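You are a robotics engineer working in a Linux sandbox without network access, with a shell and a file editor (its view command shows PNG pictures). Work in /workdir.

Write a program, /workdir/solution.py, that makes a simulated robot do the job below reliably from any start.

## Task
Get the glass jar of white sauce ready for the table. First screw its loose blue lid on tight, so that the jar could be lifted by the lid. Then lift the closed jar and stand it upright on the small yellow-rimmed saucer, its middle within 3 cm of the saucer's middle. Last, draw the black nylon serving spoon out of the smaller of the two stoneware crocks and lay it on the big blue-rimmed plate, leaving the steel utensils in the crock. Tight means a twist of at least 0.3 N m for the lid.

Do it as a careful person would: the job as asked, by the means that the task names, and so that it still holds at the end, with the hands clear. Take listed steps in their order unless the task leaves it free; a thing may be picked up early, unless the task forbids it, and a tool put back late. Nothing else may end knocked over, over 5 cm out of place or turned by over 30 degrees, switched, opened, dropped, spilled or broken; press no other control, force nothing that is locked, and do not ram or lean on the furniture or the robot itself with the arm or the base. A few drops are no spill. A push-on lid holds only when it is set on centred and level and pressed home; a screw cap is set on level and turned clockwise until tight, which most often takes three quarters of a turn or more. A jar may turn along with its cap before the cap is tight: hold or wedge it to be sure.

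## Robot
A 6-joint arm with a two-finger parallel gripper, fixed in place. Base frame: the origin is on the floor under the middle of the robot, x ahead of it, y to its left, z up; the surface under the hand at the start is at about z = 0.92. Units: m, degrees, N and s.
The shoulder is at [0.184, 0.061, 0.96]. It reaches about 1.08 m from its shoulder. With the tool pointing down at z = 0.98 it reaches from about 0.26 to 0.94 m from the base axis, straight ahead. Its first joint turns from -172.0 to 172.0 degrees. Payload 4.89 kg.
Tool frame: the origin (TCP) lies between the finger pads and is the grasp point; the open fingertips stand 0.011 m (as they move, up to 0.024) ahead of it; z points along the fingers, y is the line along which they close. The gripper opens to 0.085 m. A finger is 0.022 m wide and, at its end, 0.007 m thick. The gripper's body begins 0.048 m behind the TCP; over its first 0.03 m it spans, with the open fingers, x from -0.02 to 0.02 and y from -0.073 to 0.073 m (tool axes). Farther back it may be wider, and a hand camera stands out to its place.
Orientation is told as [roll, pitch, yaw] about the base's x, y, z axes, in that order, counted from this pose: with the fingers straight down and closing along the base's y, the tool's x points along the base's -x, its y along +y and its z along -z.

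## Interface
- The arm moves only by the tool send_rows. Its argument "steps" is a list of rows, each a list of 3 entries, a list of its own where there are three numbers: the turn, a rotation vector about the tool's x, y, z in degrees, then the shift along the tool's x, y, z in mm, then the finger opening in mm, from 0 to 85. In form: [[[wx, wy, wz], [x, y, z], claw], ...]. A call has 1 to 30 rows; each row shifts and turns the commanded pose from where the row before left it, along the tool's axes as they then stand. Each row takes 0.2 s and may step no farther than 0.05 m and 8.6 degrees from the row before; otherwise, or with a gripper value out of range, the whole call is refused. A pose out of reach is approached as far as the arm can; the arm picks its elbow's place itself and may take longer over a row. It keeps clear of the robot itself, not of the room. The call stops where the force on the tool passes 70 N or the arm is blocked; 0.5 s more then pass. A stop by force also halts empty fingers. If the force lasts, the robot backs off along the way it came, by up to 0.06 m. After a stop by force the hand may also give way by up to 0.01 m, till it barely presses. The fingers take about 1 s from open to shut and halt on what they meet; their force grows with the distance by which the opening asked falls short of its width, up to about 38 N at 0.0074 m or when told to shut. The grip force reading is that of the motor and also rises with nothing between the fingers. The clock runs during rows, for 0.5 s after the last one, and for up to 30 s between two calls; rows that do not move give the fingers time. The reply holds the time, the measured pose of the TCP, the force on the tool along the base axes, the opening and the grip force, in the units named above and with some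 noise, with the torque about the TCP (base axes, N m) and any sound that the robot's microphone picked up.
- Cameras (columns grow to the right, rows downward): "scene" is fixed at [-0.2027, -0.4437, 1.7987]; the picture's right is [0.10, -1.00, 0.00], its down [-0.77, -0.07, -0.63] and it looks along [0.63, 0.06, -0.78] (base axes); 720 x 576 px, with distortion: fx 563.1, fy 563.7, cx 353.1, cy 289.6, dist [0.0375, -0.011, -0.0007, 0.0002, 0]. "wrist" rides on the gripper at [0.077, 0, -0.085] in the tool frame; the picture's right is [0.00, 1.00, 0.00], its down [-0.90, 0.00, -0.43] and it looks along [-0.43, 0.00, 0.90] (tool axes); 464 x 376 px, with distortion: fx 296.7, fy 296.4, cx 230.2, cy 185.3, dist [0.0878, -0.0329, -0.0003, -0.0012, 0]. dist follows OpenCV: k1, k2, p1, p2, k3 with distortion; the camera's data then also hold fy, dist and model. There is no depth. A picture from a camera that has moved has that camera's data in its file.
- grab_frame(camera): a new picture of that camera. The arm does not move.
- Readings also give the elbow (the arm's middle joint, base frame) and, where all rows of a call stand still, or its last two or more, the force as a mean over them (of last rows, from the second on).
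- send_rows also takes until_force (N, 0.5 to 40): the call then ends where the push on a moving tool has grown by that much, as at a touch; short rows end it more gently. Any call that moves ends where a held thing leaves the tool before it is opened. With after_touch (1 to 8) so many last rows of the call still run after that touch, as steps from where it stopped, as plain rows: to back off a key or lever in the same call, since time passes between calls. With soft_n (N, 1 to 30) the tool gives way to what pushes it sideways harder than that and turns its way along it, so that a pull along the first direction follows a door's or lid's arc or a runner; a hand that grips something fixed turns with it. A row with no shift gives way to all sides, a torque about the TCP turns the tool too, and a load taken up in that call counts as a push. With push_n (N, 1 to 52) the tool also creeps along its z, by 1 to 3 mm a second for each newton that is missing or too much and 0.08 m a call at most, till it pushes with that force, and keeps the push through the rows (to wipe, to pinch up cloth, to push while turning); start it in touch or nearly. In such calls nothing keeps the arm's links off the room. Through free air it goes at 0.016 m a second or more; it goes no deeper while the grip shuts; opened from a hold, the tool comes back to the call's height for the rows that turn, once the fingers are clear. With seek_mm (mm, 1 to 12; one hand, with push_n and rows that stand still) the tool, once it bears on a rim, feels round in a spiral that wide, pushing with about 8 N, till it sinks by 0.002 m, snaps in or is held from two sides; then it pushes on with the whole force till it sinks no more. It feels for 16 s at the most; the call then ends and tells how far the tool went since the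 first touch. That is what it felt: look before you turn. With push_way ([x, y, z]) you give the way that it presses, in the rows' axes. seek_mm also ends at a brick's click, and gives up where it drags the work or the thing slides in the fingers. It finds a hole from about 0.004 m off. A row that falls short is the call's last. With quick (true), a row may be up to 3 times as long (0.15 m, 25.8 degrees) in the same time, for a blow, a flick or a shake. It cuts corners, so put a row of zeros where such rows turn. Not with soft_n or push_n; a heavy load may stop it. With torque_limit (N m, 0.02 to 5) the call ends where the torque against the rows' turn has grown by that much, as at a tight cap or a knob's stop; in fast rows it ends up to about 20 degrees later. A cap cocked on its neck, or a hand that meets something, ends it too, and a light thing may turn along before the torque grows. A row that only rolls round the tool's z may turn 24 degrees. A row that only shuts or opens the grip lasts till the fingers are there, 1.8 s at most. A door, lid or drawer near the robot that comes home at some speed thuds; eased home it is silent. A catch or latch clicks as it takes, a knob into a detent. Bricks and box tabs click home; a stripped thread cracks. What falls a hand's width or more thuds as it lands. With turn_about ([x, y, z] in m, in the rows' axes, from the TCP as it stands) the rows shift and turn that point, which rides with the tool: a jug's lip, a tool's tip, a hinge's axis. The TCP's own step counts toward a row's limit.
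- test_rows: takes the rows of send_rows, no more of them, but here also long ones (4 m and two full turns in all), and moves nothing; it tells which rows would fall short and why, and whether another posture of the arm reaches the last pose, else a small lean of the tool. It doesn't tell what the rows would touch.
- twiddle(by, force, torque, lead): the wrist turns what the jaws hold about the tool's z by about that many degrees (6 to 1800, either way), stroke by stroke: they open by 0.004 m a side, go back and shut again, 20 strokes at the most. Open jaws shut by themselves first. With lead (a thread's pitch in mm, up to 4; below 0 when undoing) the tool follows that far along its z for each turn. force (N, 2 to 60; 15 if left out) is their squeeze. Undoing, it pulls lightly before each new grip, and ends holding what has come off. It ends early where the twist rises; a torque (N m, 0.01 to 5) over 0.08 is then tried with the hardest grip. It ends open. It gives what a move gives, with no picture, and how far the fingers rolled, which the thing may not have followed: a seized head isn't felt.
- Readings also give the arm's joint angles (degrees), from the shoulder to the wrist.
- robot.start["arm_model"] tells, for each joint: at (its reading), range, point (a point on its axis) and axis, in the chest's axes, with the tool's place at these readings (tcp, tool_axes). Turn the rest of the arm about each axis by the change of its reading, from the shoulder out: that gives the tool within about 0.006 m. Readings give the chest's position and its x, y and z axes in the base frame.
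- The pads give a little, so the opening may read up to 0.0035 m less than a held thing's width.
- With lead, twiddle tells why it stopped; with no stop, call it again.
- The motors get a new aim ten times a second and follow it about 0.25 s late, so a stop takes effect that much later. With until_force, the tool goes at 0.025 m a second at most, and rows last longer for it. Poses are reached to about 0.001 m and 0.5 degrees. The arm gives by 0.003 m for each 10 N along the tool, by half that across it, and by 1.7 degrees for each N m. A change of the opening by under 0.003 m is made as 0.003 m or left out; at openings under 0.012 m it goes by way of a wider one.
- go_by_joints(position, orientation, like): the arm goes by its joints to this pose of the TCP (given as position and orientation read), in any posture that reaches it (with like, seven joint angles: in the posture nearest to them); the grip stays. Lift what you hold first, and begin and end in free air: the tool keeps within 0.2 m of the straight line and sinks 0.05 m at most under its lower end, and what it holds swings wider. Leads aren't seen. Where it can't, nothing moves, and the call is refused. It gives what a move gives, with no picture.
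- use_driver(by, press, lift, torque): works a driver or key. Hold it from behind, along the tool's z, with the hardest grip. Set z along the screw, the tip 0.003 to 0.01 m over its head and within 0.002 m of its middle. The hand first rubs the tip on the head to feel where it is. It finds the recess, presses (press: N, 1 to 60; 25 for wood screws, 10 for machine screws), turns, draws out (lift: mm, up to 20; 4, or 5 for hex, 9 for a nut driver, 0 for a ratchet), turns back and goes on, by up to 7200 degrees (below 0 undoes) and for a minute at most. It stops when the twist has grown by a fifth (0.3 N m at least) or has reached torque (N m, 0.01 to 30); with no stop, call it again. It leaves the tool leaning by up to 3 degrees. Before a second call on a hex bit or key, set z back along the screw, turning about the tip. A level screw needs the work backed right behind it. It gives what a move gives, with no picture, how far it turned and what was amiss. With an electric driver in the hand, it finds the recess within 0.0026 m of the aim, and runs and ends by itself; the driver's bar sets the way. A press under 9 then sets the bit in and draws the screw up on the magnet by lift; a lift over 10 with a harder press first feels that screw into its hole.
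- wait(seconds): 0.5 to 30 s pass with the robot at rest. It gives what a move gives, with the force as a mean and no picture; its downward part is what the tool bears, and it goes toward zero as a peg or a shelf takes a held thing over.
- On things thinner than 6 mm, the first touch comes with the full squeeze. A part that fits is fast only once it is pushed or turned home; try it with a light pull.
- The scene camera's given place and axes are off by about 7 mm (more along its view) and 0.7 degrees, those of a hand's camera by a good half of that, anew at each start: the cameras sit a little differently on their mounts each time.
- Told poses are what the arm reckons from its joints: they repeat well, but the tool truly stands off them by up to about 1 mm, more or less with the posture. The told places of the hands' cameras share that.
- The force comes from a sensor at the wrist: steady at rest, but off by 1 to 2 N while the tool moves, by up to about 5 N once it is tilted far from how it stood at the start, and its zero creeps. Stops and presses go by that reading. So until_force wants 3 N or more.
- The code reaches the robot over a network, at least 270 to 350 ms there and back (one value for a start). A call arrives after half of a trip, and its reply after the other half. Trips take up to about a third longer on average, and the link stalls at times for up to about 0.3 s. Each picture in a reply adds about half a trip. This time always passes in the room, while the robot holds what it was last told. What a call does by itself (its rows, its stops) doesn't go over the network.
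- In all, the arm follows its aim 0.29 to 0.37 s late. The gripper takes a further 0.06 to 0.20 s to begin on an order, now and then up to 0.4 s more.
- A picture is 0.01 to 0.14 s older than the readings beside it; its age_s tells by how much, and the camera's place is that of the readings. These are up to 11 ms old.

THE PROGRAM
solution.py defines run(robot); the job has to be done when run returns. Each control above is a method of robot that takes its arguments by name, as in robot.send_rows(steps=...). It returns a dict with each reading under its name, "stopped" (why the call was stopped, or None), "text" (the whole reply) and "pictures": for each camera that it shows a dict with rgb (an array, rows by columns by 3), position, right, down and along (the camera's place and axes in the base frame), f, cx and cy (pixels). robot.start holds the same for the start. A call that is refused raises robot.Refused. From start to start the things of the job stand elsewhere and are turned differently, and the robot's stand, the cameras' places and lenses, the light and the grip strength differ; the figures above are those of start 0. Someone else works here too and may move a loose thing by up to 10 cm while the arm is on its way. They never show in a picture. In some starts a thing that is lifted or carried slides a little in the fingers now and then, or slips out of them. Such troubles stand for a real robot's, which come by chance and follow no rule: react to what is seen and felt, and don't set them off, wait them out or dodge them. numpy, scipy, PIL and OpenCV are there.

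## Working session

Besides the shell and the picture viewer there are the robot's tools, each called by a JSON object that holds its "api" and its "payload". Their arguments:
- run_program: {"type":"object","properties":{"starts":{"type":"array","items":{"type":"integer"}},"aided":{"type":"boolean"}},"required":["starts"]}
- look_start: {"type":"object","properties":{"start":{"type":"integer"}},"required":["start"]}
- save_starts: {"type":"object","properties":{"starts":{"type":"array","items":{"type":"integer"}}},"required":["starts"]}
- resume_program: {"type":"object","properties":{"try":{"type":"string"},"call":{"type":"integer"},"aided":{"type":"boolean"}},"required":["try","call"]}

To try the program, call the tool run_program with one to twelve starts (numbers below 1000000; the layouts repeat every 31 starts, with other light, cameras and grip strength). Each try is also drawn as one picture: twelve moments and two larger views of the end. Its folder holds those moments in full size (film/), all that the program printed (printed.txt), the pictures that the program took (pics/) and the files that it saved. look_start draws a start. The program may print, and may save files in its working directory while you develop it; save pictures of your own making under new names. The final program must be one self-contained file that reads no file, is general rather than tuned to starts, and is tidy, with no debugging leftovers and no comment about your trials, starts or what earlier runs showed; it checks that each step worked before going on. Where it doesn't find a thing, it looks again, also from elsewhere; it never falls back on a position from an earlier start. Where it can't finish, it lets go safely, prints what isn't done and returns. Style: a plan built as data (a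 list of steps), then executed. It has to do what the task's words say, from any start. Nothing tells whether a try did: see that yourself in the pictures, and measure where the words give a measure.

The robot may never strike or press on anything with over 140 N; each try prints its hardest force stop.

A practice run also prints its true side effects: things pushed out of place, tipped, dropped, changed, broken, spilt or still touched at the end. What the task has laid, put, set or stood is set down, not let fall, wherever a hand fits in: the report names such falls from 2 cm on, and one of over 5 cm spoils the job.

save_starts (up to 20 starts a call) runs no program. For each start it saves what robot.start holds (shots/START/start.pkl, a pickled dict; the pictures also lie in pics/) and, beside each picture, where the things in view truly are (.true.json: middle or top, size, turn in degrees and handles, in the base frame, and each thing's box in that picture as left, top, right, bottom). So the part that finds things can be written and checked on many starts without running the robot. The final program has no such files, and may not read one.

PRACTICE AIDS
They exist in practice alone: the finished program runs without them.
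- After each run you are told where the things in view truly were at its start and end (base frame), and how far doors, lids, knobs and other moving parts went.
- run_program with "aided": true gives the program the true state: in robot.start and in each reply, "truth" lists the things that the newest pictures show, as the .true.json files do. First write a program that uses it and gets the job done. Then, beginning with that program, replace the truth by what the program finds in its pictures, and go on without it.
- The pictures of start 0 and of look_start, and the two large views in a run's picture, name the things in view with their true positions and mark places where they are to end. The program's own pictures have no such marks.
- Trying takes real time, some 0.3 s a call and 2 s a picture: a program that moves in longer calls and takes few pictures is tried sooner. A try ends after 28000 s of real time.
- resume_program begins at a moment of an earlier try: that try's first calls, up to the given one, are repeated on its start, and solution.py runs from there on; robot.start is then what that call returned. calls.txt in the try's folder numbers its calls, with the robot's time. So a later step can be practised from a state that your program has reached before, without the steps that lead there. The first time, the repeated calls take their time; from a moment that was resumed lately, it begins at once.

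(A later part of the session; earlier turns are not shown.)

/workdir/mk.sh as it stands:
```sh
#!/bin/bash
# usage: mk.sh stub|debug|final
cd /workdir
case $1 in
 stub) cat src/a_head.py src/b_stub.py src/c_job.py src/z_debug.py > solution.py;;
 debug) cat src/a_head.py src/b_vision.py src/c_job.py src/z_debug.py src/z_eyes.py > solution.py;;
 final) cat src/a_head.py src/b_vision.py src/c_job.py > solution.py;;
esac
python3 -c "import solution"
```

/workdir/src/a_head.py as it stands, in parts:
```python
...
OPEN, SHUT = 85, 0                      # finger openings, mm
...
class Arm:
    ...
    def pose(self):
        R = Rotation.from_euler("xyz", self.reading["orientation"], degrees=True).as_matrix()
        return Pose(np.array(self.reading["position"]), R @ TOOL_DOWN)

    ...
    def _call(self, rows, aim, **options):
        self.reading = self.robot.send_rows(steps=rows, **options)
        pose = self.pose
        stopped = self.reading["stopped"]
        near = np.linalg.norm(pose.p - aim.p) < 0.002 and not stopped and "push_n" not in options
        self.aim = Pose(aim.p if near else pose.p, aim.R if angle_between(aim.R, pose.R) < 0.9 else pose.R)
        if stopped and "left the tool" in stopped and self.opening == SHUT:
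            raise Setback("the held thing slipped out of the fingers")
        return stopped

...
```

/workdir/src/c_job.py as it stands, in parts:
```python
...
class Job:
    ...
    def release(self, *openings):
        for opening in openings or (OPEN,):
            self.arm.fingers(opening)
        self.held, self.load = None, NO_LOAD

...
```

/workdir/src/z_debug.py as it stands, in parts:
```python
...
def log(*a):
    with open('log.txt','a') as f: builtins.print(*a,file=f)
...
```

```bash
cd /workdir; cat src/c_job.py
```

```text
# ---------------------------------------------------------------- moving about the room

SPARE = 0.03                            # a way that keeps this clear of everything is good enough
SLIGHT_RISK = 0.3                       # a less handy way has to be safer by this much
NO_LOAD = np.zeros((0, 4))
YAWS = sorted(range(-160, 181, 20), key=abs)


class Job:
    """What the steps share: the arm, the camera, where things were last seen and what is held."""

    def __init__(self, robot):
        self.arm = Arm(robot)
        self.camera = Camera(robot, self.arm)
        self.foot = self.arm.linkage.foot
        scene = robot.start["pictures"]["scene"]
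        watched = scene["position"] + scene["along"] * (COUNTER_Z - scene["position"][2]) / scene["along"][2]
        self.work_bearing = bearing(watched - self.foot)
        self.places = {}
        self.held, self.load, self.taken_at = None, NO_LOAD, None
        self.spoon = None               # the spoon's pose in the tool frame, while it is held

    def side(self):
        """The bearing on which the hand's camera stands now."""
        return bearing(self.arm.aim.R[:, 0])

    def sides(self, near=None):
        """Bearings for the hand's camera, the handiest first."""
        first = self.side() if near is None else bearing(self.foot - near)
        return [first + offset for offset in YAWS]

    def wall(self):
        """A place on the wall behind the crocks, and the way out from it."""
        crock = self.places["crock"]
        out = unit(np.cross(UP, self.places["big crock"] - crock))
        out *= np.sign(out @ (self.foot - crock))
        return crock - WALL_GAP * out, out

    def room_gap(self, balls, ignore):
        """How near the balls come to the things in the room."""
        p, least = balls[:, :3], np.full(len(balls), np.inf)
        for name, place in self.places.items():
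            for part, radius, bottom, top in BULK.get(name, ()):
                if part not in ignore:
                    aside = np.hypot(*(p - place)[:, :2].T) - radius
                    over = np.maximum(p[:, 2] - COUNTER_Z - top, COUNTER_Z + bottom - p[:, 2])
                    outside = np.hypot(np.maximum(aside, 0), np.maximum(over, 0))
                    least = np.minimum(least, outside + np.minimum(np.maximum(aside, over), 0))
        if "crock" in self.places and "big crock" in self.places:
            place, out = self.wall()
            before = (p - place) @ out
            least = np.minimum(least, np.minimum(before, np.maximum(before - MUGS_DEPTH, MUGS_Z - p[:, 2])))
        return np.min(least - balls[:, 3])

    def room(self, pose, joints, ignore):
        """The least gap that arm, hand and load keep at a pose; a joint near its end counts as a small gap."""
        links, wrist = self.arm.linkage.balls(joints)
        carried = placed(self.load, pose)
        hand = placed(hand_balls(self.arm.opening / 1000), pose)
        to_links = cdist(carried[:, :3], links[:, :3]) - carried[:, 3:] - links[:, 3]
        return min(self.room_gap(np.vstack([hand, wrist, carried]), ignore), to_links.min(initial=np.inf),
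                   SPARE * self.arm.linkage.play(joints) / 12)

    def risk(self, poses, joints, ignore, limit, least_room=0.0):
        """How much the poses eat into the spare room (counted up to the limit), and the joints at the last."""
        total = 0.0
        for pose in poses:
            joints = self.arm.linkage.inverse(pose, joints)
            room = -np.inf if joints is None else self.room(pose, joints, ignore)
            total += max(0.0, 1 - room / SPARE) ** 2
            if room < least_room or total >= limit:
                return np.inf, None
        return total, joints

    def routes(self, goal):
        """Ways to the goal: over the jar, high over the crocks, low under the robot's head, or direct."""
        start, slow = self.arm.aim, dict(step=0.02, swing=5.0) if self.held else {}
        vias = [(raised(start, z), raised(goal, z)) for z in (TRAVEL_Z, HIGH_Z)]
        vias += [(at_height(start, TRAVEL_Z), at_height(goal, TRAVEL_Z)), (start, goal)]
        for first, second in vias[-1:] if self.held == "jar" else vias:
            for long_way in (False, True):
                yield (line(start, first, **slow) + line(first, second, long_way=long_way, around=self.foot, **slow)
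                       + line(second, goal, **slow))

    def approach(self, options, ignore=(), ignore_there=()):
        """Go to the first pose of the safest option (each a list of poses to come); gives its number."""
        arm, best, choice = self.arm, np.inf, None
        least_room = min(0.0, self.room(arm.aim, arm.joints, ignore) - 0.004)
        for number, poses in enumerate(options):
            work = polyline(poses)
            for route in self.routes(poses[0]):
                on_way, joints = self.risk(route, arm.joints, ignore, best, least_room)
                if joints is None:
                    continue
                there, joints = self.risk(work, joints, ignore + ignore_there, best)
                if joints is None:
                    break
                if on_way + there < best and arm.can_follow(route + work):
                    best, choice = on_way + there - SLIGHT_RISK, (number, route)
                if best <= there:
                    break
            if best <= 0:
                break
        if choice is None:
            raise Setback("there is no clear way for the arm")
        arm.follow(choice[1])
        return choice[0]

    def rise(self):
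        """Straight up to the travelling height, or as far as the arm reaches."""
        arm = self.arm
        for _ in range(2):
            way = line(arm.aim, raised(arm.aim, TRAVEL_Z), step=0.015)
            joints = [arm.linkage.inverse(pose, arm.joints) for pose in way]
            if not arm.send([pose for pose, q in zip(way, joints) if q is not None and arm.linkage.play(q) > 6]):
                break

    def grip(self, name, widths, load):
        """Shut the fingers and check that they have met a thing of the right width."""
        self.arm.fingers(SHUT)
        if not widths[0] < self.arm.width < widths[1]:
            raise Setback(f"the fingers did not get hold of the {name}")
        self.held, self.load, self.taken_at = name, load, self.arm.pose

    def release(self, *openings):
        for opening in openings or (OPEN,):
            self.arm.fingers(opening)
        self.held, self.load = None, NO_LOAD

    # ------------------------------------------------------------ looking for things

    def survey(self, names):
        """Sweep the counter with the hand's camera, ever wider, until all these things are found."""
        views = []
        for offsets, reach in (((-28, 0, 28), 0.62), ((56, -56), 0.62), ((-42, -14, 14, 42, 70, -70), 0.75)):
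            for offset in offsets:
                spot = self.foot + reach * heading(self.work_bearing + offset)
                with suppress(Setback):
                    self.approach([[camera_over(spot + 0.33 * heading(side), COUNTER_Z + 0.47, side, lean=-7)]
                                   for side in self.sides(spot)[:9]])
                    views.append(self.camera.look(self.load))
            found = find_things(names, views)
            if len(found) == len(names):
                self.places.update(found)
                return
        raise Setback("could not find the " + ", ".join(name for name in names if name not in found))

    def where(self, name):
        if name not in self.places:
            self.survey([name])
        return self.places[name]

    def sight(self, name, shape, stands, within=0.008, **planning):
        """Find a thing afresh from a stand over it; follow it, or look round, if it has been moved.

        `stands` gives the options for looking at a place. The result is the last picture.
        """
        offsets = [0.09 * heading(self.side() + angle) for angle in (180, 0, 90, 270)]
        place = self.where(name)
        for _ in range(8):
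            self.approach(stands(place), **planning)
            view = self.camera.look(self.load)
            found = locate(shape, [view], self.places[name])
            if found is not None:
                self.places[name] = found
                if gap(found, place) < within:
                    return view
                place = found
            elif offsets:
                place = self.places[name] + offsets.pop(0)
            else:
                break
        del self.places[name]
        raise Setback(f"the {name} is not where it was")

    def sight_from_above(self, name, shape, within):
        def stands(place):
            return [[camera_over(place + short * heading(side), COUNTER_Z + 0.34, side, lean)]
                    for short, lean in ((0, 10), (0.12, -10), (0.22, -20)) for side in self.sides()]

        return self.sight(name, shape, stands, within)

    def confirm(self, name, shape):
        """A last look before the hand closes in: the thing has to be where it was."""
        view = self.camera.look(self.load)
        found = locate(shape, [view], self.places[name])
        if found is None or gap(found, self.places[name]) > 0.009:
            raise Setback(f"the {name} has been moved")
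        return view


# ---------------------------------------------------------------- the steps

LID_WIDTHS, HANDLE_WIDTHS = (0.054, 0.066), (0.0012, 0.012)
LID_LOAD = np.array([[0, 0, 0.01, 0.033]])
JAR_LOAD = beads(-0.01 * UP, -0.115 * UP, 5, 0.042)
STROKE, NUDGE = 195, 15                 # how far the hand turns the lid in one go, and between readings
JAR_LIFT = 0.038


def look_around(job):
    arm = job.arm
    job.release()
    if arm.linkage.inverse(arm.pose, arm.joints) is None or not 0 < arm.joints[3] < 180:
        way = job.work_bearing
        arm.change_posture(Pose(at(job.foot + 0.46 * heading(way), COUNTER_Z + 0.35), down(way + 180)),
                           [way - 17] + WORK_POSTURE[1:])
    job.survey(["crock", "big crock", "plate", "saucer", "jar", "lid"])


def lid_lies_open(job):
    """Touch the middle of the lid with the shut fingers: they go deeper if its hollow side is up."""
    arm, top = job.arm, COUNTER_Z + LID_HEIGHT + fingertips(0)
    job.sight_from_above("lid", LID, within=0.03)
    lid = job.places["lid"]
    arm.fingers(4)
    job.approach([[Pose(at(lid, z), down(side)) for z in (top + 0.015, top - 0.007)] for side in job.sides(lid)])
    met = arm.feel(-0.022 * UP, force=3, step=0.002)
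    arm.go(at_height(arm.aim, top + 0.02))
    job.release()
    job.confirm("lid", LID)
    return not met


def quarter_turn(lid, side, first):
    """The hand's poses that tip the lid from lying onto its edge, or else from its edge to lying."""
    low, high = LID_HEIGHT / 2 + 0.002, LID_RADIUS + 0.001
    hold = np.array([-0.007 if first else 0.007, 0, 0.014])
    heights = (low, high) if first else (LID_RADIUS, low + 0.001)
    return [Pose(at(lid, COUNTER_Z + z) - down(side, lean) @ hold, down(side, lean))
            for z, lean in ((heights[0], -45), (0.05, -45), (0.05, 45), (heights[1], 45))]


def turn_lid_top_up(job):
    """A lid that lies on its top is tipped onto its edge, gripped afresh and tipped on."""
    arm = job.arm
    for _ in range(3):
        if not lid_lies_open(job):
            return
        lid, sides = job.places["lid"], job.sides()
        plans = [[quarter_turn(lid, side, first) for first in (True, False)] for side in sides]
        first, second = plans[job.approach([[shifted(a[0], 0.05 * UP)] + a + b for a, b in plans])]
        job.confirm("lid", LID)
        for poses in (first, second):
            arm.go(poses[0], step=0.008, swing=5)
            job.grip("lid", LID_WIDTHS, LID_LOAD)
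            arm.follow(polyline(poses, step=0.008, swing=5))
            job.release(72)
        arm.go(backed(arm.aim, 0.05), step=0.015)
        job.rise()
    raise Setback("the lid still lies on its top")


def pick_up_lid(job):
    """Look at the lid from all round, which also shows how the camera sits on the hand; take it."""
    arm, grasp_z = job.arm, COUNTER_Z + fingertips(2 * LID_RADIUS) + 0.002
    views = [job.sight_from_above("lid", LID, within=0.03)]
    lid = job.places["lid"]
    for offset, z, lean, roll in ((110, 0.36, 22, 14), (-110, 0.31, 14, -14)):
        job.approach([[camera_over(lid, COUNTER_Z + z, side + offset, lean, roll)] for side in job.sides(lid)])
        views.append(job.camera.look())
    job.approach([[Pose(at(lid, z), down(side)) for z in (COUNTER_Z + 0.05, grasp_z)] for side in job.sides(lid)])
    views.append(job.camera.look())
    lid = job.places["lid"] = job.camera.calibrate(LID, views, lid)
    arm.fingers(76)
    arm.go(Pose(at(lid, COUNTER_Z + 0.04), arm.aim.R))
    if arm.feel((grasp_z - arm.aim.p[2]) * UP, force=5):
        if arm.pose.p[2] > grasp_z + 0.004:
            raise Setback("the fingers came down on something")
        arm.go(shifted(arm.pose, 0.005 * UP))
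    job.grip("lid", LID_WIDTHS, LID_LOAD)
    job.rise()


def set_lid_on_jar(job):
    arm = job.arm
    seat_z = COUNTER_Z + LID_RESTING_HEIGHT

    def stands(place):
        return [[camera_over(place, COUNTER_Z + 0.33, side), Pose(at(place, seat_z + 0.035), down(side)),
                 Pose(at(place, seat_z), down(side))] for side in job.sides()]

    def over_jar(z):
        R = down(job.side())
        return Pose(at(job.places["jar"], z) - R @ hold, R)

    job.sight("jar", JAR, stands, within=0.02, ignore=("jar",))
    hold = lid_in_hand(job.sight("jar", JAR_MOUTH, stands, within=0.004, ignore=("jar",)))
    arm.go(over_jar(seat_z + 0.035), step=0.02)
    hold = lid_in_hand(job.confirm("jar", JAR))
    arm.go(over_jar(seat_z + 0.014), step=0.01)
    if not arm.feel(-0.022 * UP, force=4, step=0.002):
        raise Setback("the lid did not meet the jar")

    def too_high():
        return (arm.pose.p + arm.pose.R @ hold)[2] > seat_z + 0.0035

    if too_high():
        arm.press(8, rows=4, seek_mm=5)
        if too_high():
            raise Setback("the lid sits on the jar's rim")
    job.release()
    job.places["lid"] = job.places["jar"]
    job.rise()


def reach_round_lid(job, z, poses_from, leans=(0,)):
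    """Bring the open hand over the lid on the jar, on a side that leaves room for the poses to come."""
    job.sight_from_above("jar", LID_ON_JAR, within=0.006)
    jar, above = job.places["jar"], COUNTER_Z + LID_RESTING_HEIGHT + 0.03
    hands = [Pose(at(jar, z), down(side, lean)) for lean in leans for side in job.sides(jar)]
    job.approach([[at_height(hand, above)] + poses_from(hand) for hand in hands], ignore=("jar", "saucer"))
    job.confirm("jar", LID_ON_JAR)


def screw_lid_tight(job):
    """Bear on the lid with the palm, which pins the jar to the counter, and turn until it is tight."""
    arm = job.arm
    palm_z = COUNTER_Z + CLOSED_JAR_HEIGHT - PALM

    def stroke(hand):
        poses = [Pose(hand.p, hand.R @ turn(UP, angle)) for angle in np.linspace(0, STROKE, 4)]
        return poses + [raised(poses[-1], TRAVEL_Z)]

    for _ in range(3):
        reach_round_lid(job, palm_z, stroke)
        if not arm.feel((palm_z - 0.008 - arm.aim.p[2]) * UP, force=5) or arm.pose.p[2] > palm_z + 0.006:
            raise Setback("the palm did not come to lie on the lid")
        rest, twists = arm.twist, [0.0]
        arm.press(PALM_PUSH)
        while len(twists) * NUDGE <= STROKE and min(twists[-2:]) < TIGHT:
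            arm.press(PALM_PUSH, NUDGE, rows=3)
            twists.append(arm.twist - rest)
        arm.press(2)
        job.rise()
        if min(twists[-2:]) >= TIGHT:
            return
    raise Setback(f"the lid takes no more than {max(twists):.2f} N m")


def over_saucer(job, hand, place, yaw=0):
    """The hand's pose once it has been swung round the robot's foot to that place."""
    sweep = bearing(place - job.foot) - bearing(hand.p - job.foot)
    return Pose(at(place, hand.p[2]), turn(UP, sweep + yaw) @ hand.R)


def lift_jar(job):
    arm, grasp_z = job.arm, COUNTER_Z + CLOSED_JAR_HEIGHT - 0.004

    def carry(hand):
        lifted = shifted(hand, JAR_LIFT * UP)
        return [hand, lifted, over_saucer(job, lifted, job.places["saucer"])]

    job.sight_from_above("saucer", SAUCER, within=0.03)
    reach_round_lid(job, grasp_z, carry, leans=(0, -15, -30))
    empty = arm.burden()
    if arm.feel((grasp_z - arm.aim.p[2]) * UP, force=6):
        raise Setback("the fingers came down on the lid")
    job.grip("jar", LID_WIDTHS, placed(JAR_LOAD, Pose(np.zeros(3), arm.aim.R.T)))
    arm.go(shifted(arm.aim, JAR_LIFT * UP), step=0.008)
    if arm.burden() - empty < 3:
        job.held, job.load = "lid", LID_LOAD
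        raise Setback("the lid came off the jar", resume=set_lid_on_jar)


def stand_jar_on_saucer(job):
    arm = job.arm
    job.sight("saucer", SAUCER, lambda place: [[over_saucer(job, arm.aim, place, yaw)] for yaw in YAWS],
              within=0.005, ignore=("jar", "saucer"))
    if not arm.feel(-(JAR_LIFT + 0.005) * UP, force=5, step=0.002):
        raise Setback("the jar did not meet the saucer")
    job.release()
    job.places["jar"] = at(arm.pose.p, 0)
    job.rise()


def check_jar(job):
    view = job.sight_from_above("jar", LID_ON_JAR, within=0.02)
    saucer = locate(SAUCER, [view], job.places["saucer"])
    if saucer is None or gap(saucer, job.places["jar"]) > 0.014:
        raise Setback("the jar is not in the middle of the saucer", resume=lift_jar)
    job.places["saucer"] = saucer


def spoon_grasp(spoon, end):
    """The hand's pose on the spoon's neck: pads on its flat sides, leaning back towards the bowl."""
    axis, width = spoon.R[:, 0], end * spoon.R[:, 1]
    R = tool_axes(np.cos(np.radians(35)) * width - np.sin(np.radians(35)) * axis, -axis)
    return Pose(spoon.p - NECK * axis - 0.010 * R[:, 2], R)


def drawing(spoon, hand):
    """Poses that draw the spoon up along itself over the crock's rim, leaning it towards the hand."""
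    axis = spoon.R[:, 0]
    to_rim = (spoon.p[2] - COUNTER_Z - SMALL_CROCK_HEIGHT) / axis[2]
    rim, inside = spoon.p - to_rim * axis, SPOON_LENGTH - BOWL_HALF[0] - to_rim
    pivot = np.cross(hand.R[:, 2], axis)
    return [swung(shifted(hand, share * (inside + 0.035) * axis), rim, turn(pivot, lean))
            for share, lean in ((0, 0), (0.25, 0), (0.5, 6), (0.75, 14), (1, 22))]


def grip_spoon(job):
    arm = job.arm
    crock, out = job.where("crock"), job.wall()[1]
    away = np.sign(np.cross(out, crock - job.places["big crock"])[2])
    target, views = at(crock, COUNTER_Z + 0.24), []
    for angles in ((15, 35, 55), (-10, 70), (25, 45)):
        for angle in angles:
            way = heading(bearing(out) + away * angle)
            job.approach([[camera_facing(target + distance * way + 0.1 * UP, target)] for distance in (0.32, 0.37)])
            views.append(job.camera.look())
        spoon = find_spoon(views, crock)
        if spoon is not None:
            break
    else:
        raise Setback("could not see the black spoon in the crock")
    arm.fingers(40)
    ends = sorted((1, -1), key=lambda end: end * spoon.R[:, 1] @ out)
    grasps = [spoon_grasp(spoon, end) for end in ends]
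    end = ends[job.approach([[backed(grasp, 0.17)] + drawing(spoon, grasp) for grasp in grasps],
                            ignore_there=("utensils", "crock"))]
    arm.go(backed(spoon_grasp(spoon, end), 0.09), step=0.02)
    spoon = refit_spoon(views + [job.camera.look()], spoon)
    grasp = spoon_grasp(spoon, end)
    arm.go(backed(grasp, 0.05), step=0.02)
    if arm.feel(0.05 * grasp.R[:, 2], force=5, step=0.005):
        raise Setback("the fingers met something on the way to the spoon")
    job.spoon = seen_from(grasp, spoon)
    handle = beads([-0.05, 0, 0], [BOWL_HALF[0] - SPOON_LENGTH, 0, 0], 12, 0.012)
    job.grip("spoon", HANDLE_WIDTHS, placed(np.vstack([handle, beads([-0.02, 0, 0], [0.02, 0, 0], 2, 0.027)]),
                                            job.spoon))


def draw_spoon(job):
    arm, hand = job.arm, job.taken_at
    poses = drawing(Pose(hand.p + hand.R @ job.spoon.p, hand.R @ job.spoon.R), hand)
    arm.follow(polyline([arm.aim] + poses[1:], step=0.012))
    arm.go(shifted(arm.aim, 0.15 * job.wall()[1]), step=0.02)
    if arm.width < HANDLE_WIDTHS[0]:
        raise Setback("the spoon is no longer in the fingers")


def laying(job, plate, way, roll):
    """The hand's pose with the spoon on edge on the plate, its bowl on the bearing `way`."""
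    axis = job.spoon.R[:, 0]
    lying = basis(heading(way) + 0.05 * UP, -UP) @ turn([1, 0, 0], roll)
    R = lying @ basis(axis, UP).T
    neck = at(plate + 0.042 * heading(way), COUNTER_Z + PLATE_FLOOR + 0.02)
    return Pose(neck - R @ (job.spoon.p - NECK * axis), R)


def lay_spoon_on_plate(job):
    arm = job.arm
    outward = bearing(job.where("plate") - job.foot)
    ways = [(outward + offset, roll) for offset in YAWS for roll in (25, -25)]

    def stands(place):
        lays = [laying(job, place, way, roll) for way, roll in ways]
        return [[shifted(lay, 0.12 * UP), lay, backed(lay, 0.08)] for lay in lays]

    job.sight("plate", PLATE, stands, within=0.012, ignore=("plate",))
    arm.go(shifted(arm.aim, -0.04 * UP), step=0.01)
    if not arm.feel(-0.09 * UP, force=3):
        raise Setback("the spoon did not meet the plate")
    job.release(14, 22, 32)
    arm.go(backed(arm.aim, 0.06), step=0.006)
    job.rise()
    job.release()


def check_spoon(job):
    view = job.sight_from_above("plate", PLATE, within=0.04)
    if not spoon_lies_on(job.places["plate"], view):
        raise Setback("the spoon does not lie on the plate", resume=grip_spoon)


# ---------------------------------------------------------------- the plan

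# A step that needs something in the hand names the step that fetches it.
Step = namedtuple("Step", "task action fetch", defaults=[None])

PLAN = [
    Step("find the things", look_around),
    Step("have the lid lie top up", turn_lid_top_up),
    Step("pick up the lid", pick_up_lid, fetch=turn_lid_top_up),
    Step("set the lid on the jar", set_lid_on_jar, fetch=turn_lid_top_up),
    Step("screw the lid tight", screw_lid_tight),
    Step("lift the jar", lift_jar),
    Step("stand the jar on the saucer", stand_jar_on_saucer, fetch=lift_jar),
    Step("check the jar on the saucer", check_jar),
    Step("take hold of the black spoon", grip_spoon),
    Step("draw the spoon out of the crock", draw_spoon, fetch=grip_spoon),
    Step("lay the spoon on the plate", lay_spoon_on_plate, fetch=grip_spoon),
    Step("check the spoon on the plate", check_spoon),
]
TRIES = 4


def put_down(job):
    """Set what is held down where it was taken (the spoon: straight down), and let go."""
    arm = job.arm
    if job.held != "spoon":
        arm.go(Pose(at(job.taken_at.p, arm.aim.p[2]), arm.aim.R), step=0.02)
    arm.feel((COUNTER_Z - arm.aim.p[2]) * UP, force=5)
    job.release()


def recover(job, let_go):
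    """After a setback: notice an empty hand, let go if need be, and get clear of the work."""
    arm = job.arm
    if job.held:
        arm.fingers(SHUT)
        if arm.width < (HANDLE_WIDTHS if job.held == "spoon" else LID_WIDTHS)[0]:
            job.held, job.load = None, NO_LOAD
        elif let_go or job.held == "jar":
            put_down(job)
    if not job.held:
        upright = arm.aim.R[2, 2] < -0.9
        job.release(OPEN if upright else 40)
        if not upright:
            arm.go(backed(arm.aim, 0.1), step=0.02)
    job.rise()


def run(robot):
    job, setbacks, number = Job(robot), Counter(), 0
    actions = [step.action for step in PLAN]
    while number < len(PLAN):
        step = PLAN[number]
        try:
            step.action(job)
            number += 1
        except (Setback, robot.Refused) as setback:
            print(f"{step.task}: {setback}")
            setbacks[step] += 1
            giving_up = setbacks[step] >= TRIES
            try:
                recover(job, let_go=giving_up)
            except (Setback, robot.Refused) as trouble:
                print(f"getting clear: {trouble}")
            if giving_up:
                print("Not done: " + "; ".join(step.task for step in PLAN[number:]) + ".")
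                return
            resume = getattr(setback, "resume", None) or (step.fetch if step.fetch and not job.held else step.action)
            number = actions.index(resume)
    print("Done: the closed jar stands on the saucer and the black spoon lies on the plate.")
```

```bash
cd /workdir; cat src/b_stub.py src/z_debug.py; cat lg.sh; cat mont.py; cat geo.py; ls runs
```

```text
# ---- development stand-in for the eyes
import builtins
def log(*a):
    with open('log.txt','a') as f: builtins.print(*a,file=f)
LID,JAR,JAR_MOUTH,LID_ON_JAR,SAUCER,PLATE='lid','jar of pasta sauce','jar of pasta sauce','lid','saucer','dinner plate'
TRUE={}
class Camera:
    def __init__(s,robot,arm): s.robot,s.arm=robot,arm;s.note(robot.start)
    def note(s,r):
        seen={}
        for t in r['truth']: seen.setdefault(t['name'],t)
        for n,t in seen.items():
            if n=='serving spoon' and t['size'][0]<0.33 and max(t['size'])<0.33: continue
            if n in TRUE and np.linalg.norm(np.subtract(TRUE[n]['centre'],t['centre']))>0.003: log('     moved',n,TRUE[n]['centre'],t['centre'],t['yaw'],t['tilt'])
            TRUE[n]=t
        return seen
    def look(s,load=None):
        r=s.robot.grab_frame(camera='wrist');seen=s.note(r)
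        import inspect
        log('  look',[f.function for f in inspect.stack()[1:4]],list(seen))
        import json
        with open('looks.jsonl','a') as f: f.write(json.dumps(dict(pos=list(map(float,r['pictures']['wrist']['position'])),stack=[f.function for f in inspect.stack()[1:5]],truth=dict(TRUE),seen=list(seen),p=list(s.arm.pose.p),R=s.arm.pose.R.tolist(),width=s.arm.width,load=None if load is None else load.tolist()))+'\n')
        return dict(seen=seen,pose=s.arm.pose)
    def calibrate(s,shape,views,near):
        p=at(TRUE['lid']['centre'],0)
        if gap(p,near)>0.01: raise Setback('the lid has been moved')
        return p
def locate(shape,views,near):
    for v in views:
        if shape in v['seen']: return at(v['seen'][shape]['centre'],0)
    if shape in TRUE and shape!='lid': return at(TRUE[shape]['centre'],0)
def find_things(names,views):
    out={}
    u,n=unit([1,1,0]),unit([1,-1,0])
    for k in names:
        t={'jar':JAR,'plate':PLATE,'crock':'serving spoon','big crock':'serving spoon'}.get(k,k)
        if t in TRUE:
            p=at(TRUE[t]['centre'],0)
            if 'crock' in k: p=p+0.029*u-0.015*n
            if k=='big crock': p=p+0.185*u+0.02*n
            out[k]=p
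    return out
def lid_in_hand(v):
    P=v['pose'];h=P.R.T@(np.array(v['seen']['lid']['centre'])-P.p)-[0,0,0.007];log('     hold',h.round(4));return h
def find_spoon(views,crock):
    t=TRUE['serving spoon'];log('     spoon',t)
    e=np.radians(t['tilt']);a=np.cos(e)*heading(t['yaw'])+np.sin(e)*UP
    if t['tilt']<40: return None
    return Pose(np.array(t['centre'])+0.125*a,basis(a,np.cross(UP,a)))
def refit_spoon(views,spoon): return spoon
def spoon_lies_on(plate,view): log('     spoon',TRUE['serving spoon'],plate);return True


# ---- development logging
import builtins, time as _time
def log(*a):
    with open('log.txt','a') as f: builtins.print(*a,file=f)
_skip=('time','position','orientation','force','ft_torque','gripper_width','grasp_force','joint angles','elbow','chest position','chest axes',"joints allow a turn about the tool's z of")
def _logged(name):
    f=getattr(Arm,name)
    def g(self,*a,**k):
        try: return f(self,*a,**k)
        finally:
            r=self.reading
            log('   ',name,{x:y for x,y in k.items()} if name=='_call' else '',len(a[0]) if name=='_call' else '','t',r['time'],'p',r['position'],'F',r['force'],'Tz',r['ft_torque'][2],'w',r['gripper_width'],r['grasp_force'],'j7',r['joint angles'][6],*[l[:130] for l in r['text'].split('\n') if l.split(':')[0] not in _skip and not l.startswith('mean force')])
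    setattr(Arm,name,g)
_logged('_call');_logged('burden');_logged('change_posture')
def _wrap(step):
    def g(job):
        log('STEP',step.task);t=_time.process_time()
        try: return step.action(job)
        except Exception as e:
            log('SETBACK',repr(e));raise
        finally: log('  cpu %.1f'%(_time.process_time()-t))
    g.__name__=step.action.__name__
    globals()[g.__name__]=g
    return g
_new={s.action:_wrap(s) for s in PLAN}
PLAN=[s._replace(action=_new[s.action],fetch=_new.get(s.fetch)) for s in PLAN]
_cf=Arm.can_follow
def _cf2(self,poses):
    r=_cf(self,poses)
    if not r: log('    test_rows says no')
    return r
Arm.can_follow=_cf2
_ap=Job.approach
def _ap2(self,options,**k):
    t=_time.process_time();n=_ap(self,options,**k);log('    approach option',n,'of',len(options),'cpu %.1f'%(_time.process_time()-t));return n
Job.approach=_ap2
sed -E "s/stopped in row [0-9]*: the force on the tool changed.*/TOUCH/; s/_call //; s/np.float64//; s/\{\} //; s/jar of pasta sauce/jar/g" "$1" | grep -v "^  cpu" | cut -c1-${2:-170}
import sys,cv2,numpy as np
def mont(ims,cols,out,scale=1.0):
    ims=[cv2.resize(i,None,fx=scale,fy=scale,interpolation=cv2.INTER_AREA if scale<1 else cv2.INTER_CUBIC) for i in ims]
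    h=max(i.shape[0] for i in ims);w=max(i.shape[1] for i in ims)
    rows=(len(ims)+cols-1)//cols
    M=np.zeros((rows*h,cols*w,3),np.uint8)
    for k,i in enumerate(ims):
        r,c=divmod(k,cols);M[r*h:r*h+i.shape[0],c*w:c*w+i.shape[1]]=i
    cv2.imwrite(out,M)
import numpy as np, cv2, json, pickle
from lib0 import *
def loadpic(path):
    d=json.load(open(path.replace('.png','.json')))
    d={k:(np.array(v) if isinstance(v,list) else v) for k,v in d.items()}
    d['rgb']=cv2.imread(path)[:,:,::-1].copy();return d
def Kd(c): return np.array([[c['f'],0,c['cx']],[0,c['fy'],c['cy']],[0,0,1]]),np.array(c['dist'],float)
def CR(c): return np.column_stack([c['right'],c['down'],c['along']])
def proj(c,P):
    P=np.atleast_2d(P);K,D=Kd(c);X=(P-c['position'])@CR(c)
    return cv2.projectPoints(X.astype(float),np.zeros(3),np.zeros(3),K,D)[0][:,0]
def ray(c,px):
    K,D=Kd(c);q=cv2.undistortPoints(np.array(px,float).reshape(-1,1,2),K,D)[:,0]
    return np.column_stack([q,np.ones(len(q))])@CR(c).T
def tri(obs):
    A=np.zeros((3,3));b=np.zeros(3)
    for c,px in obs:
        d=unit(ray(c,px)[0]);M=np.eye(3)-np.outer(d,d);A+=M;b+=M@c['position']
    return np.linalg.solve(A,b)
class Kin:
    def __init__(s,start):
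        m=start['arm_model'];s.m=m;s.o=np.array(start['chest position']);s.at=np.array(m['at']);s.rng=np.array(m['range'])
        s.pt=np.array(m['point'])+s.o;s.ax=np.array(m['axis']);s.tcp=np.array(m['tcp'])+s.o;s.R=np.array(m['tool_axes']).T
    def fk(s,q):
        R=np.eye(3);t=np.zeros(3);P=[];A=[]
        for i in range(7):
            p=R@s.pt[i]+t;a=R@s.ax[i];P.append(p);A.append(a)
            Q=Rot.from_rotvec(a*np.radians(q[i]-s.at[i])).as_matrix();R=Q@R;t=Q@(t-p)+p
        return R@s.tcp+t,R@s.R,np.array(P),np.array(A)
    def ik(s,p,R,q):
        q=np.array(q,float)
        for it in range(100):
            p1,R1,P,A=s.fk(q);e=np.r_[p-p1,0.3*Rot.from_matrix(R@R1.T).as_rotvec()]
            if np.linalg.norm(e)<2e-4:return q,True
            J=np.vstack([np.cross(A,p1-P).T,0.3*A.T]);dq=J.T@np.linalg.solve(J@J.T+1e-4*np.eye(6),e)
            q+=np.degrees(dq)/max(1,np.abs(dq).max()/0.2)
        return q,False
002_start17
003_start17
004_start17
005_start17
006_start1
007_start0
007_start2
007_start3
007_start5
007_start8
007_start9
008_start8
009_start8
010_start3
011_start0
012_start3
013_start3
014_start2
014_start3
014_start4
015_start1
015_start19
015_start3
016_start0
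016_start10
016_start11
016_start12
016_start13
016_start2
016_start4
016_start5
016_start6
016_start7
016_start8
016_start9
```

{"api": "resume_program", "payload": {"try": "016_start13", "call": 35, "aided": true}}

```text
start 13: the program crashed; ended at 55 s after 0 calls; force stops 0; side effects: none; picture: runs/017_start13/film.png
truly, at the start (base frame, m): jar of pasta sauce middle [0.462, -0.537, 0.999], turned 6.0 degrees; saucer middle [0.313, -0.619, 0.929], turned -43.0 degrees; serving spoon middle [0.685, -0.626, 1.077], turned -130.0 degrees; dinner plate middle [0.631, -0.255, 0.932], turned 44.0 degrees; lid middle [0.265, -0.371, 0.927], turned 135.0 degrees
truly, at the end (base frame, m): jar of pasta sauce middle [0.462, -0.537, 0.999], turned 6.0 degrees; saucer middle [0.313, -0.619, 0.929], turned -43.0 degrees; serving spoon middle [0.685, -0.626, 1.077], turned -130.0 degrees; dinner plate middle [0.631, -0.255, 0.932], turned 44.0 degrees; lid middle [0.175, -0.495, 0.927], turned 131.0 degrees
truly, parts that move: sink-side top drawer slides from 0 (shut) to 420 (open) mm: 0 at the start, 0 to 0 on the way, 0 at the end
Traceback (most recent call last):
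  File "solution.py", line 930, in run
    job, setbacks, number = Job(robot), Counter(), 0
                            ~~~^^^^^^^
  File "solution.py", line 420, in __init__
    scene = robot.start["pictures"]["scene"]
            ~~~~~~~~~~~~~~~~~~~~~~~^^^^^^^^^
KeyError: 'scene'
```

```bash
cd /workdir; ls shots; cat >> src/z_debug.py <<'EOF'
_run=run
def run(robot):
    if 'scene' not in robot.start.get('pictures',{}):
        log('RESUMED',list(robot.start))
        r=robot.grab_frame(camera='scene');w=robot.wait(seconds=0.5)
        st=dict(robot.start);st.update(w);st['pictures']=r['pictures'];st['truth']=r.get('truth',[])
        robot.start=st
    return _run(robot)
EOF
./mk.sh stub
```

```text
0
1
10
11
12
13
14
15
16
17
18
19
2
3
4
5
6
7
8
9
```

{"api": "resume_program", "payload": {"try": "016_start13", "call": 35, "aided": true}}

```text
start 13: the program ran to its end; ended at 232 s after 126 calls; force stops 0; side effects: none; picture: runs/018_start13/film.png
truly, at the start (base frame, m): jar of pasta sauce middle [0.462, -0.537, 0.999], turned 6.0 degrees; saucer middle [0.313, -0.619, 0.929], turned -43.0 degrees; serving spoon middle [0.685, -0.626, 1.077], turned -130.0 degrees; dinner plate middle [0.631, -0.255, 0.932], turned 44.0 degrees; lid middle [0.265, -0.371, 0.927], turned 135.0 degrees
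truly, at the end (base frame, m): jar of pasta sauce middle [0.462, -0.537, 0.999], turned 6.0 degrees; saucer middle [0.313, -0.619, 0.929], turned -43.0 degrees; serving spoon middle [0.685, -0.626, 1.077], turned -130.0 degrees; dinner plate middle [0.631, -0.255, 0.932], turned 44.0 degrees; sink plug middle [-0.106, -0.742, 0.759], turned 135.0 degrees
truly, parts that move: sink-side top drawer slides from 0 (shut) to 420 (open) mm: 0 at the start, 0 to 0 on the way, 0 at the end
have the lid lie top up: the arm did not get where it was sent (it fell short)
have the lid lie top up: the lid is not where it was
have the lid lie top up: the lid is not where it was
have the lid lie top up: the lid is not where it was
Not done: have the lid lie top up; pick up the lid; set the lid on the jar; screw the lid tight; lift the jar; stand the jar on the saucer; check the jar on the saucer; take hold of the black spoon; draw the spoon out of the crock; lay the spoon on the plate; check the spoon on the plate.
```

```bash
cd /workdir; ./lg.sh runs/018_start13/log.txt 220 | head -70
```

```text
bash: ./lg.sh: Permission denied
```

View /workdir/runs/018_start13/film.png

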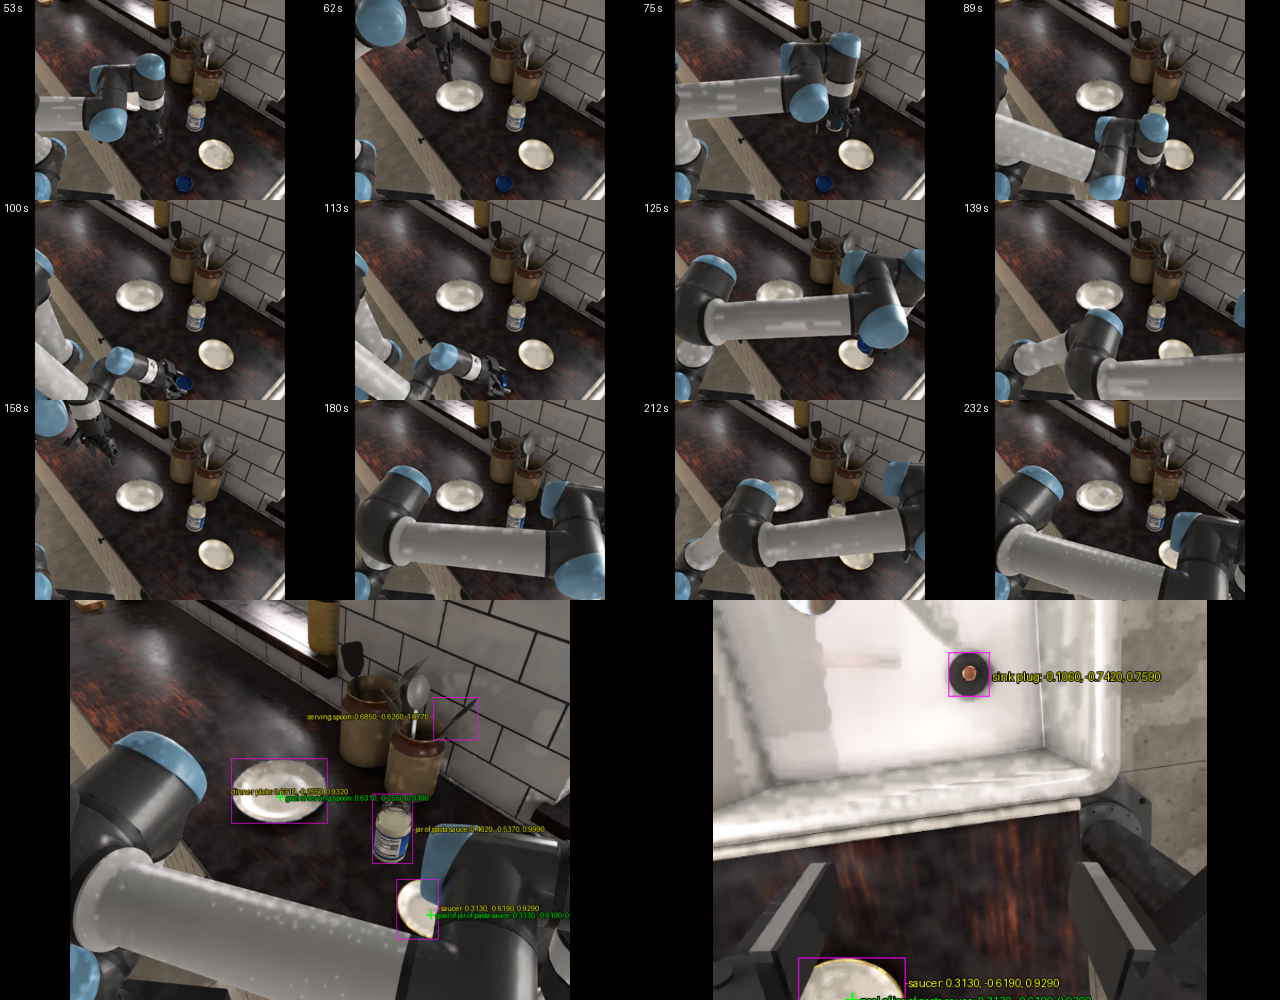

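```bash
cd /workdir; chmod +x *.sh; ./lg.sh runs/018_start13/log.txt 260 | head -60
```

```text
RESUMED ['stopped', 'text', 'time', 'position', 'orientation', 'force', 'ft_torque', 'gripper_width', 'grasp_force', 'joint angles', 'elbow', "joints allow a turn about the tool's z of", 'chest position', 'chest axes', 'truth', 'pictures', 'arm_model']
STEP find the things
    1 t 57.7 p [0.2649, -0.3699, 1.1303] F [0.0, -0.2, 0.1] Tz -0.01 w 0.0853 0.0 j7 -18.2
    test_rows says no
    test_rows says no
    test_rows says no
    test_rows says no
    8 t 62.4 p [0.3316, -0.2937, 1.3153] F [-0.5, -0.2, 0.0] Tz -0.01 w 0.0853 0.1 j7 13.3
    approach option 1 of 9 cpu 0.2
  look ['survey', 'look_around', 'g'] ['jar', 'saucer', 'serving spoon', 'dinner plate']
    8 t 65.9 p [0.3818, -0.1957, 1.3148] F [-0.3, -0.2, -0.4] Tz -0.01 w 0.0848 0.0 j7 -22.7
    approach option 0 of 9 cpu 0.0
  look ['survey', 'look_around', 'g'] ['jar', 'saucer', 'serving spoon', 'dinner plate']
    7 t 69.2 p [0.4359, -0.0219, 1.3157] F [-0.4, -0.3, -0.3] Tz -0.01 w 0.0853 0.0 j7 -22.6
    approach option 0 of 9 cpu 0.0
  look ['survey', 'look_around', 'g'] ['jar', 'saucer', 'serving spoon', 'dinner plate']
STEP have the lid lie top up
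    20 t 75.2 p [0.235, -0.4986, 1.1626] F [0.2, 0.3, -0.1] Tz 0.01 w 0.0848 0.0 j7 -77.6
    approach option 0 of 54 cpu 0.0
  look ['sight', 'sight_from_above', 'lid_lies_open'] ['jar', 'saucer', 'serving spoon', 'dinner plate', 'lid', 'slotted turner']
    1 t 78.1 p [0.2352, -0.4984, 1.1627] F [0.2, 0.2, -0.2] Tz 0.01 w 0.004 0.0 j7 -77.6
    15 t 82.5 p [0.1748, -0.4943, 0.9723] F [-0.3, -0.2, 0.3] Tz 0.0 w 0.004 0.0 j7 -15.3
    approach option 0 of 18 cpu 0.0
    {'until_force': 3} 12 t 85.9 p [0.1746, -0.4945, 0.9513] F [-0.2, -0.3, 0.3] Tz 0.01 w 0.004 0.1 j7 -15.3
    1 t 87.1 p [0.1745, -0.4951, 0.9786] F [-0.2, 0.0, 0.0] Tz 0.0 w 0.004 0.2 j7 -15.3
    1 t 89.3 p [0.1747, -0.4947, 0.9781] F [0.0, -0.1, -0.1] Tz 0.0 w 0.0853 0.0 j7 -15.3
  look ['confirm', 'lid_lies_open', 'turn_lid_top_up'] ['jar', 'saucer', 'serving spoon', 'dinner plate', 'lid', 'sink-side top drawer']
    14 t 94.1 p [0.1711, -0.4802, 0.9839] F [-1.3, -0.4, 2.0] Tz 0.12 w 0.0853 0.0 j7 -18.0
    approach option 0 of 18 cpu 0.1
  look ['confirm', 'turn_lid_top_up', 'g'] ['jar', 'saucer', 'serving spoon', 'dinner plate', 'lid', 'sink-side top drawer']
    7 t 97.1 p [0.1708, -0.4798, 0.9352] F [-1.0, 0.3, 7.2] Tz 0.15 w 0.0853 0.1 j7 -18.0
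    1 t 99.5 p [0.1712, -0.4786, 0.9412] F [-2.2, 6.5, 21.5] Tz 0.07 w 0.0596 39.7 j7 -18.2
    27 t 105.9 p [0.1763, -0.5017, 0.9664] F [0.9, 3.1, 26.0] Tz 0.04 w 0.0596 40.2 j7 -8.2
    1 t 107.9 p [0.1764, -0.5018, 0.9663] F [0.2, 0.7, -0.1] Tz 0.03 w 0.0725 0.1 j7 -8.2
    18 t 112.6 p [0.1736, -0.4893, 0.957] F [-1.0, -0.8, 1.6] Tz 0.1 w 0.0725 0.0 j7 -17.4
SETBACK Setback('the arm did not get where it was sent (it fell short)')
    1 t 114.4 p [0.1735, -0.4892, 0.9568] F [-1.0, -0.5, 1.9] Tz 0.1 w 0.0596 42.5 j7 -17.4
    5 t 116.4 p [0.1578, -0.4206, 1.0275] F [-0.9, -0.8, 1.2] Tz 0.09 w 0.0596 43.0 j7 -22.9
    7 t 118.8 p [0.1579, -0.4209, 1.1292] F [-1.4, -0.7, 1.2] Tz 0.14 w 0.0596 43.1 j7 -22.9
STEP have the lid lie top up
    9 t 122.0 p [0.1885, -0.5551, 1.1624] F [-0.3, 0.0, -0.3] Tz -0.01 w 0.0592 42.9 j7 -12.4
    approach option 0 of 54 cpu 0.0
     moved lid [0.175, -0.495, 0.927] [0.187, -0.549, 1.163] -109.0 37
  look ['sight', 'sight_from_above', 'lid_lies_open'] ['jar', 'saucer', 'serving spoon', 'dinner plate', 'lid']
    4 t 124.7 p [0.2005, -0.6091, 1.1622] F [-0.2, 0.5, -0.3] Tz 0.0 w 0.0592 42.7 j7 -11.5
    approach option 0 of 54 cpu 0.0
     moved lid [0.187, -0.549, 1.163] [0.199, -0.603, 1.163] -109.0 37
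  look ['sight', 'sight_from_above', 'lid_lies_open'] ['jar', 'saucer', 'serving spoon', 'dinner plate', 'lid']
    4 t 127.5 p [0.2121, -0.6627, 1.1625] F [-0.3, 0.6, 0.0] Tz 0.0 w 0.0592 42.7 j7 -10.6
    approach option 0 of 54 cpu 0.0
     moved lid [0.199, -0.603, 1.163] [0.211, -0.656, 1.163] -109.0 37
  look ['sight', 'sight_from_above', 'lid_lies_open'] ['jar', 'saucer', 'serving spoon', 'dinner plate', 'lid']
    4 t 130.2 p [0.2245, -0.7163, 1.1626] F [-0.1, 0.4, 0.0] Tz -0.01 w 0.0592 43.3 j7 -9.9
    approach option 0 of 54 cpu 0.0
     moved lid [0.211, -0.656, 1.163] [0.223, -0.71, 1.163] -109.0 37
  look ['sight', 'sight_from_above', 'lid_lies_open'] ['jar', 'saucer', 'serving spoon', 'dinner plate', 'lid']
    10 t 135.0 p [0.1778, -0.7521, 1.1625] F [-0.2, -0.5, -0.2] Tz 0.0 w 0.0592 43.2 j7 43.1
    approach option 5 of 54 cpu 0.5
     moved lid [0.223, -0.71, 1.163] [0.183, -0.747, 1.163] -169.0 37
  look ['sight', 'sight_from_above', 'lid_lies_open'] ['jar', 'saucer', 'serving spoon', 'dinner plate', 'lid']
```

```bash
cd /workdir; python3 - <<'EOF'
import re
p='src/a_head.py';s=open(p).read()
s=s.replace('''        near = np.linalg.norm(pose.p - aim.p) < 0.002 and not stopped and "push_n" not in options
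''','''        give = 0.002 + 0.0004 * np.linalg.norm(self.reading["force"])
        near = np.linalg.norm(pose.p - aim.p) < give and not stopped and "push_n" not in options
''')
open(p,'w').write(s)
p='src/c_job.py';s=open(p).read()
s=s.replace("hold = np.array([-0.007 if first else 0.007, 0, 0.014])","hold = np.array([0.007 if first else -0.007, 0, 0.014])")
s=s.replace("job.release(OPEN if upright else 40)","job.release(OPEN if upright else max(arm.opening, 40))")
open(p,'w').write(s)
EOF
./mk.sh stub
```

```text
(no output)
```

{"api": "resume_program", "payload": {"try": "016_start13", "call": 35, "aided": true}}

```text
start 13: the program ran to its end; ended at 209 s after 115 calls; force stops 0; side effects: none; picture: runs/019_start13/film.png
truly, at the start (base frame, m): jar of pasta sauce middle [0.462, -0.537, 0.999], turned 6.0 degrees; saucer middle [0.313, -0.619, 0.929], turned -43.0 degrees; serving spoon middle [0.685, -0.626, 1.077], turned -130.0 degrees; dinner plate middle [0.631, -0.255, 0.932], turned 44.0 degrees; lid middle [0.265, -0.371, 0.927], turned 135.0 degrees
truly, at the end (base frame, m): 
truly, parts that move: sink-side top drawer slides from 0 (shut) to 420 (open) mm: 0 at the start, 0 to 0 on the way, 0 at the end
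have the lid lie top up: the fingers did not get hold of the lid
have the lid lie top up: the lid is not where it was
have the lid lie top up: the lid is not where it was
have the lid lie top up: the lid is not where it was
Not done: have the lid lie top up; pick up the lid; set the lid on the jar; screw the lid tight; lift the jar; stand the jar on the saucer; check the jar on the saucer; take hold of the black spoon; draw the spoon out of the crock; lay the spoon on the plate; check the spoon on the plate.
```

```bash
cd /workdir; ./lg.sh runs/019_start13/log.txt 220 | sed -n 17,50p
```

```text
STEP have the lid lie top up
    20 t 75.1 p [0.2352, -0.4986, 1.1628] F [0.1, 0.4, 0.0] Tz 0.01 w 0.0848 0.0 j7 -77.6
    approach option 0 of 54 cpu 0.0
  look ['sight', 'sight_from_above', 'lid_lies_open'] ['jar', 'saucer', 'serving spoon', 'dinner plate', 'lid', 'slotted turner']
    1 t 78.1 p [0.2354, -0.4984, 1.1628] F [0.2, 0.3, 0.0] Tz 0.01 w 0.004 0.0 j7 -77.5
    15 t 82.5 p [0.1751, -0.4942, 0.9727] F [-0.4, 0.0, 0.3] Tz 0.0 w 0.004 0.0 j7 -15.3
    approach option 0 of 18 cpu 0.0
    {'until_force': 3} 12 t 85.8 p [0.1749, -0.4951, 0.9511] F [-0.4, -0.2, 0.0] Tz 0.01 w 0.004 0.1 j7 -15.4
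    1 t 87.1 p [0.1747, -0.4949, 0.9784] F [-0.3, 0.0, 0.0] Tz -0.01 w 0.004 0.2 j7 -15.4
    1 t 89.5 p [0.1748, -0.495, 0.9783] F [-0.5, 0.1, -0.2] Tz 0.0 w 0.0853 0.0 j7 -15.4
  look ['confirm', 'lid_lies_open', 'turn_lid_top_up'] ['jar', 'saucer', 'serving spoon', 'dinner plate', 'lid', 'sink-side top drawer']
    14 t 94.3 p [0.1734, -0.49, 0.994] F [-1.5, -0.6, 1.8] Tz 0.14 w 0.0853 0.0 j7 -17.5
    approach option 0 of 18 cpu 0.1
  look ['confirm', 'turn_lid_top_up', 'g'] ['jar', 'saucer', 'serving spoon', 'dinner plate', 'lid', 'sink-side top drawer']
    7 t 97.3 p [0.1738, -0.4895, 0.9433] F [-1.1, -0.5, 1.8] Tz 0.11 w 0.0853 0.0 j7 -17.5
    1 t 99.7 p [0.1738, -0.4894, 0.9434] F [-1.3, -0.6, 1.9] Tz 0.13 w 0.0596 41.1 j7 -17.5
    27 t 106.1 p [0.178, -0.5094, 0.9554] F [-0.1, 0.9, 0.0] Tz 0.0 w 0.0596 41.9 j7 -7.8
    1 t 107.5 p [0.178, -0.5094, 0.9555] F [-0.1, 0.8, 0.0] Tz 0.01 w 0.0725 0.1 j7 -7.8
    18 t 112.1 p [0.1713, -0.4802, 0.9548] F [-1.5, -0.1, 1.7] Tz 0.13 w 0.0725 0.0 j7 -18.0
    1 t 114.5 p [0.1713, -0.4802, 0.955] F [-1.1, -0.8, 2.7] Tz 0.11 w 0.0 32.9 j7 -18.0
SETBACK Setback('the fingers did not get hold of the lid')
    1 t 116.3 p [0.1713, -0.4803, 0.9539] F [-1.4, -0.4, 1.5] Tz 0.14 w 0.0399 0.0 j7 -18.0
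    5 t 118.5 p [0.1554, -0.4113, 1.025] F [-1.4, -0.8, 1.4] Tz 0.13 w 0.0399 0.0 j7 -24.2
    7 t 120.9 p [0.1555, -0.4115, 1.1293] F [-1.4, -0.8, 1.0] Tz 0.14 w 0.0399 0.1 j7 -24.1
STEP have the lid lie top up
    9 t 124.1 p [0.1885, -0.5549, 1.1621] F [0.1, 0.2, 0.0] Tz 0.01 w 0.0399 0.2 j7 -12.4
    approach option 0 of 54 cpu 0.0
  look ['sight', 'sight_from_above', 'lid_lies_open'] []
    5 t 127.0 p [0.2087, -0.6423, 1.1615] F [0.2, 0.7, 0.1] Tz 0.01 w 0.0399 0.2 j7 -10.8
    approach option 0 of 54 cpu 0.0
  look ['sight', 'sight_from_above', 'lid_lies_open'] []
    7 t 130.4 p [0.1683, -0.4663, 1.1616] F [-0.1, 0.0, 0.0] Tz 0.0 w 0.0399 0.1 j7 -14.6
    approach option 0 of 54 cpu 0.0
  look ['sight', 'sight_from_above', 'lid_lies_open'] []
```

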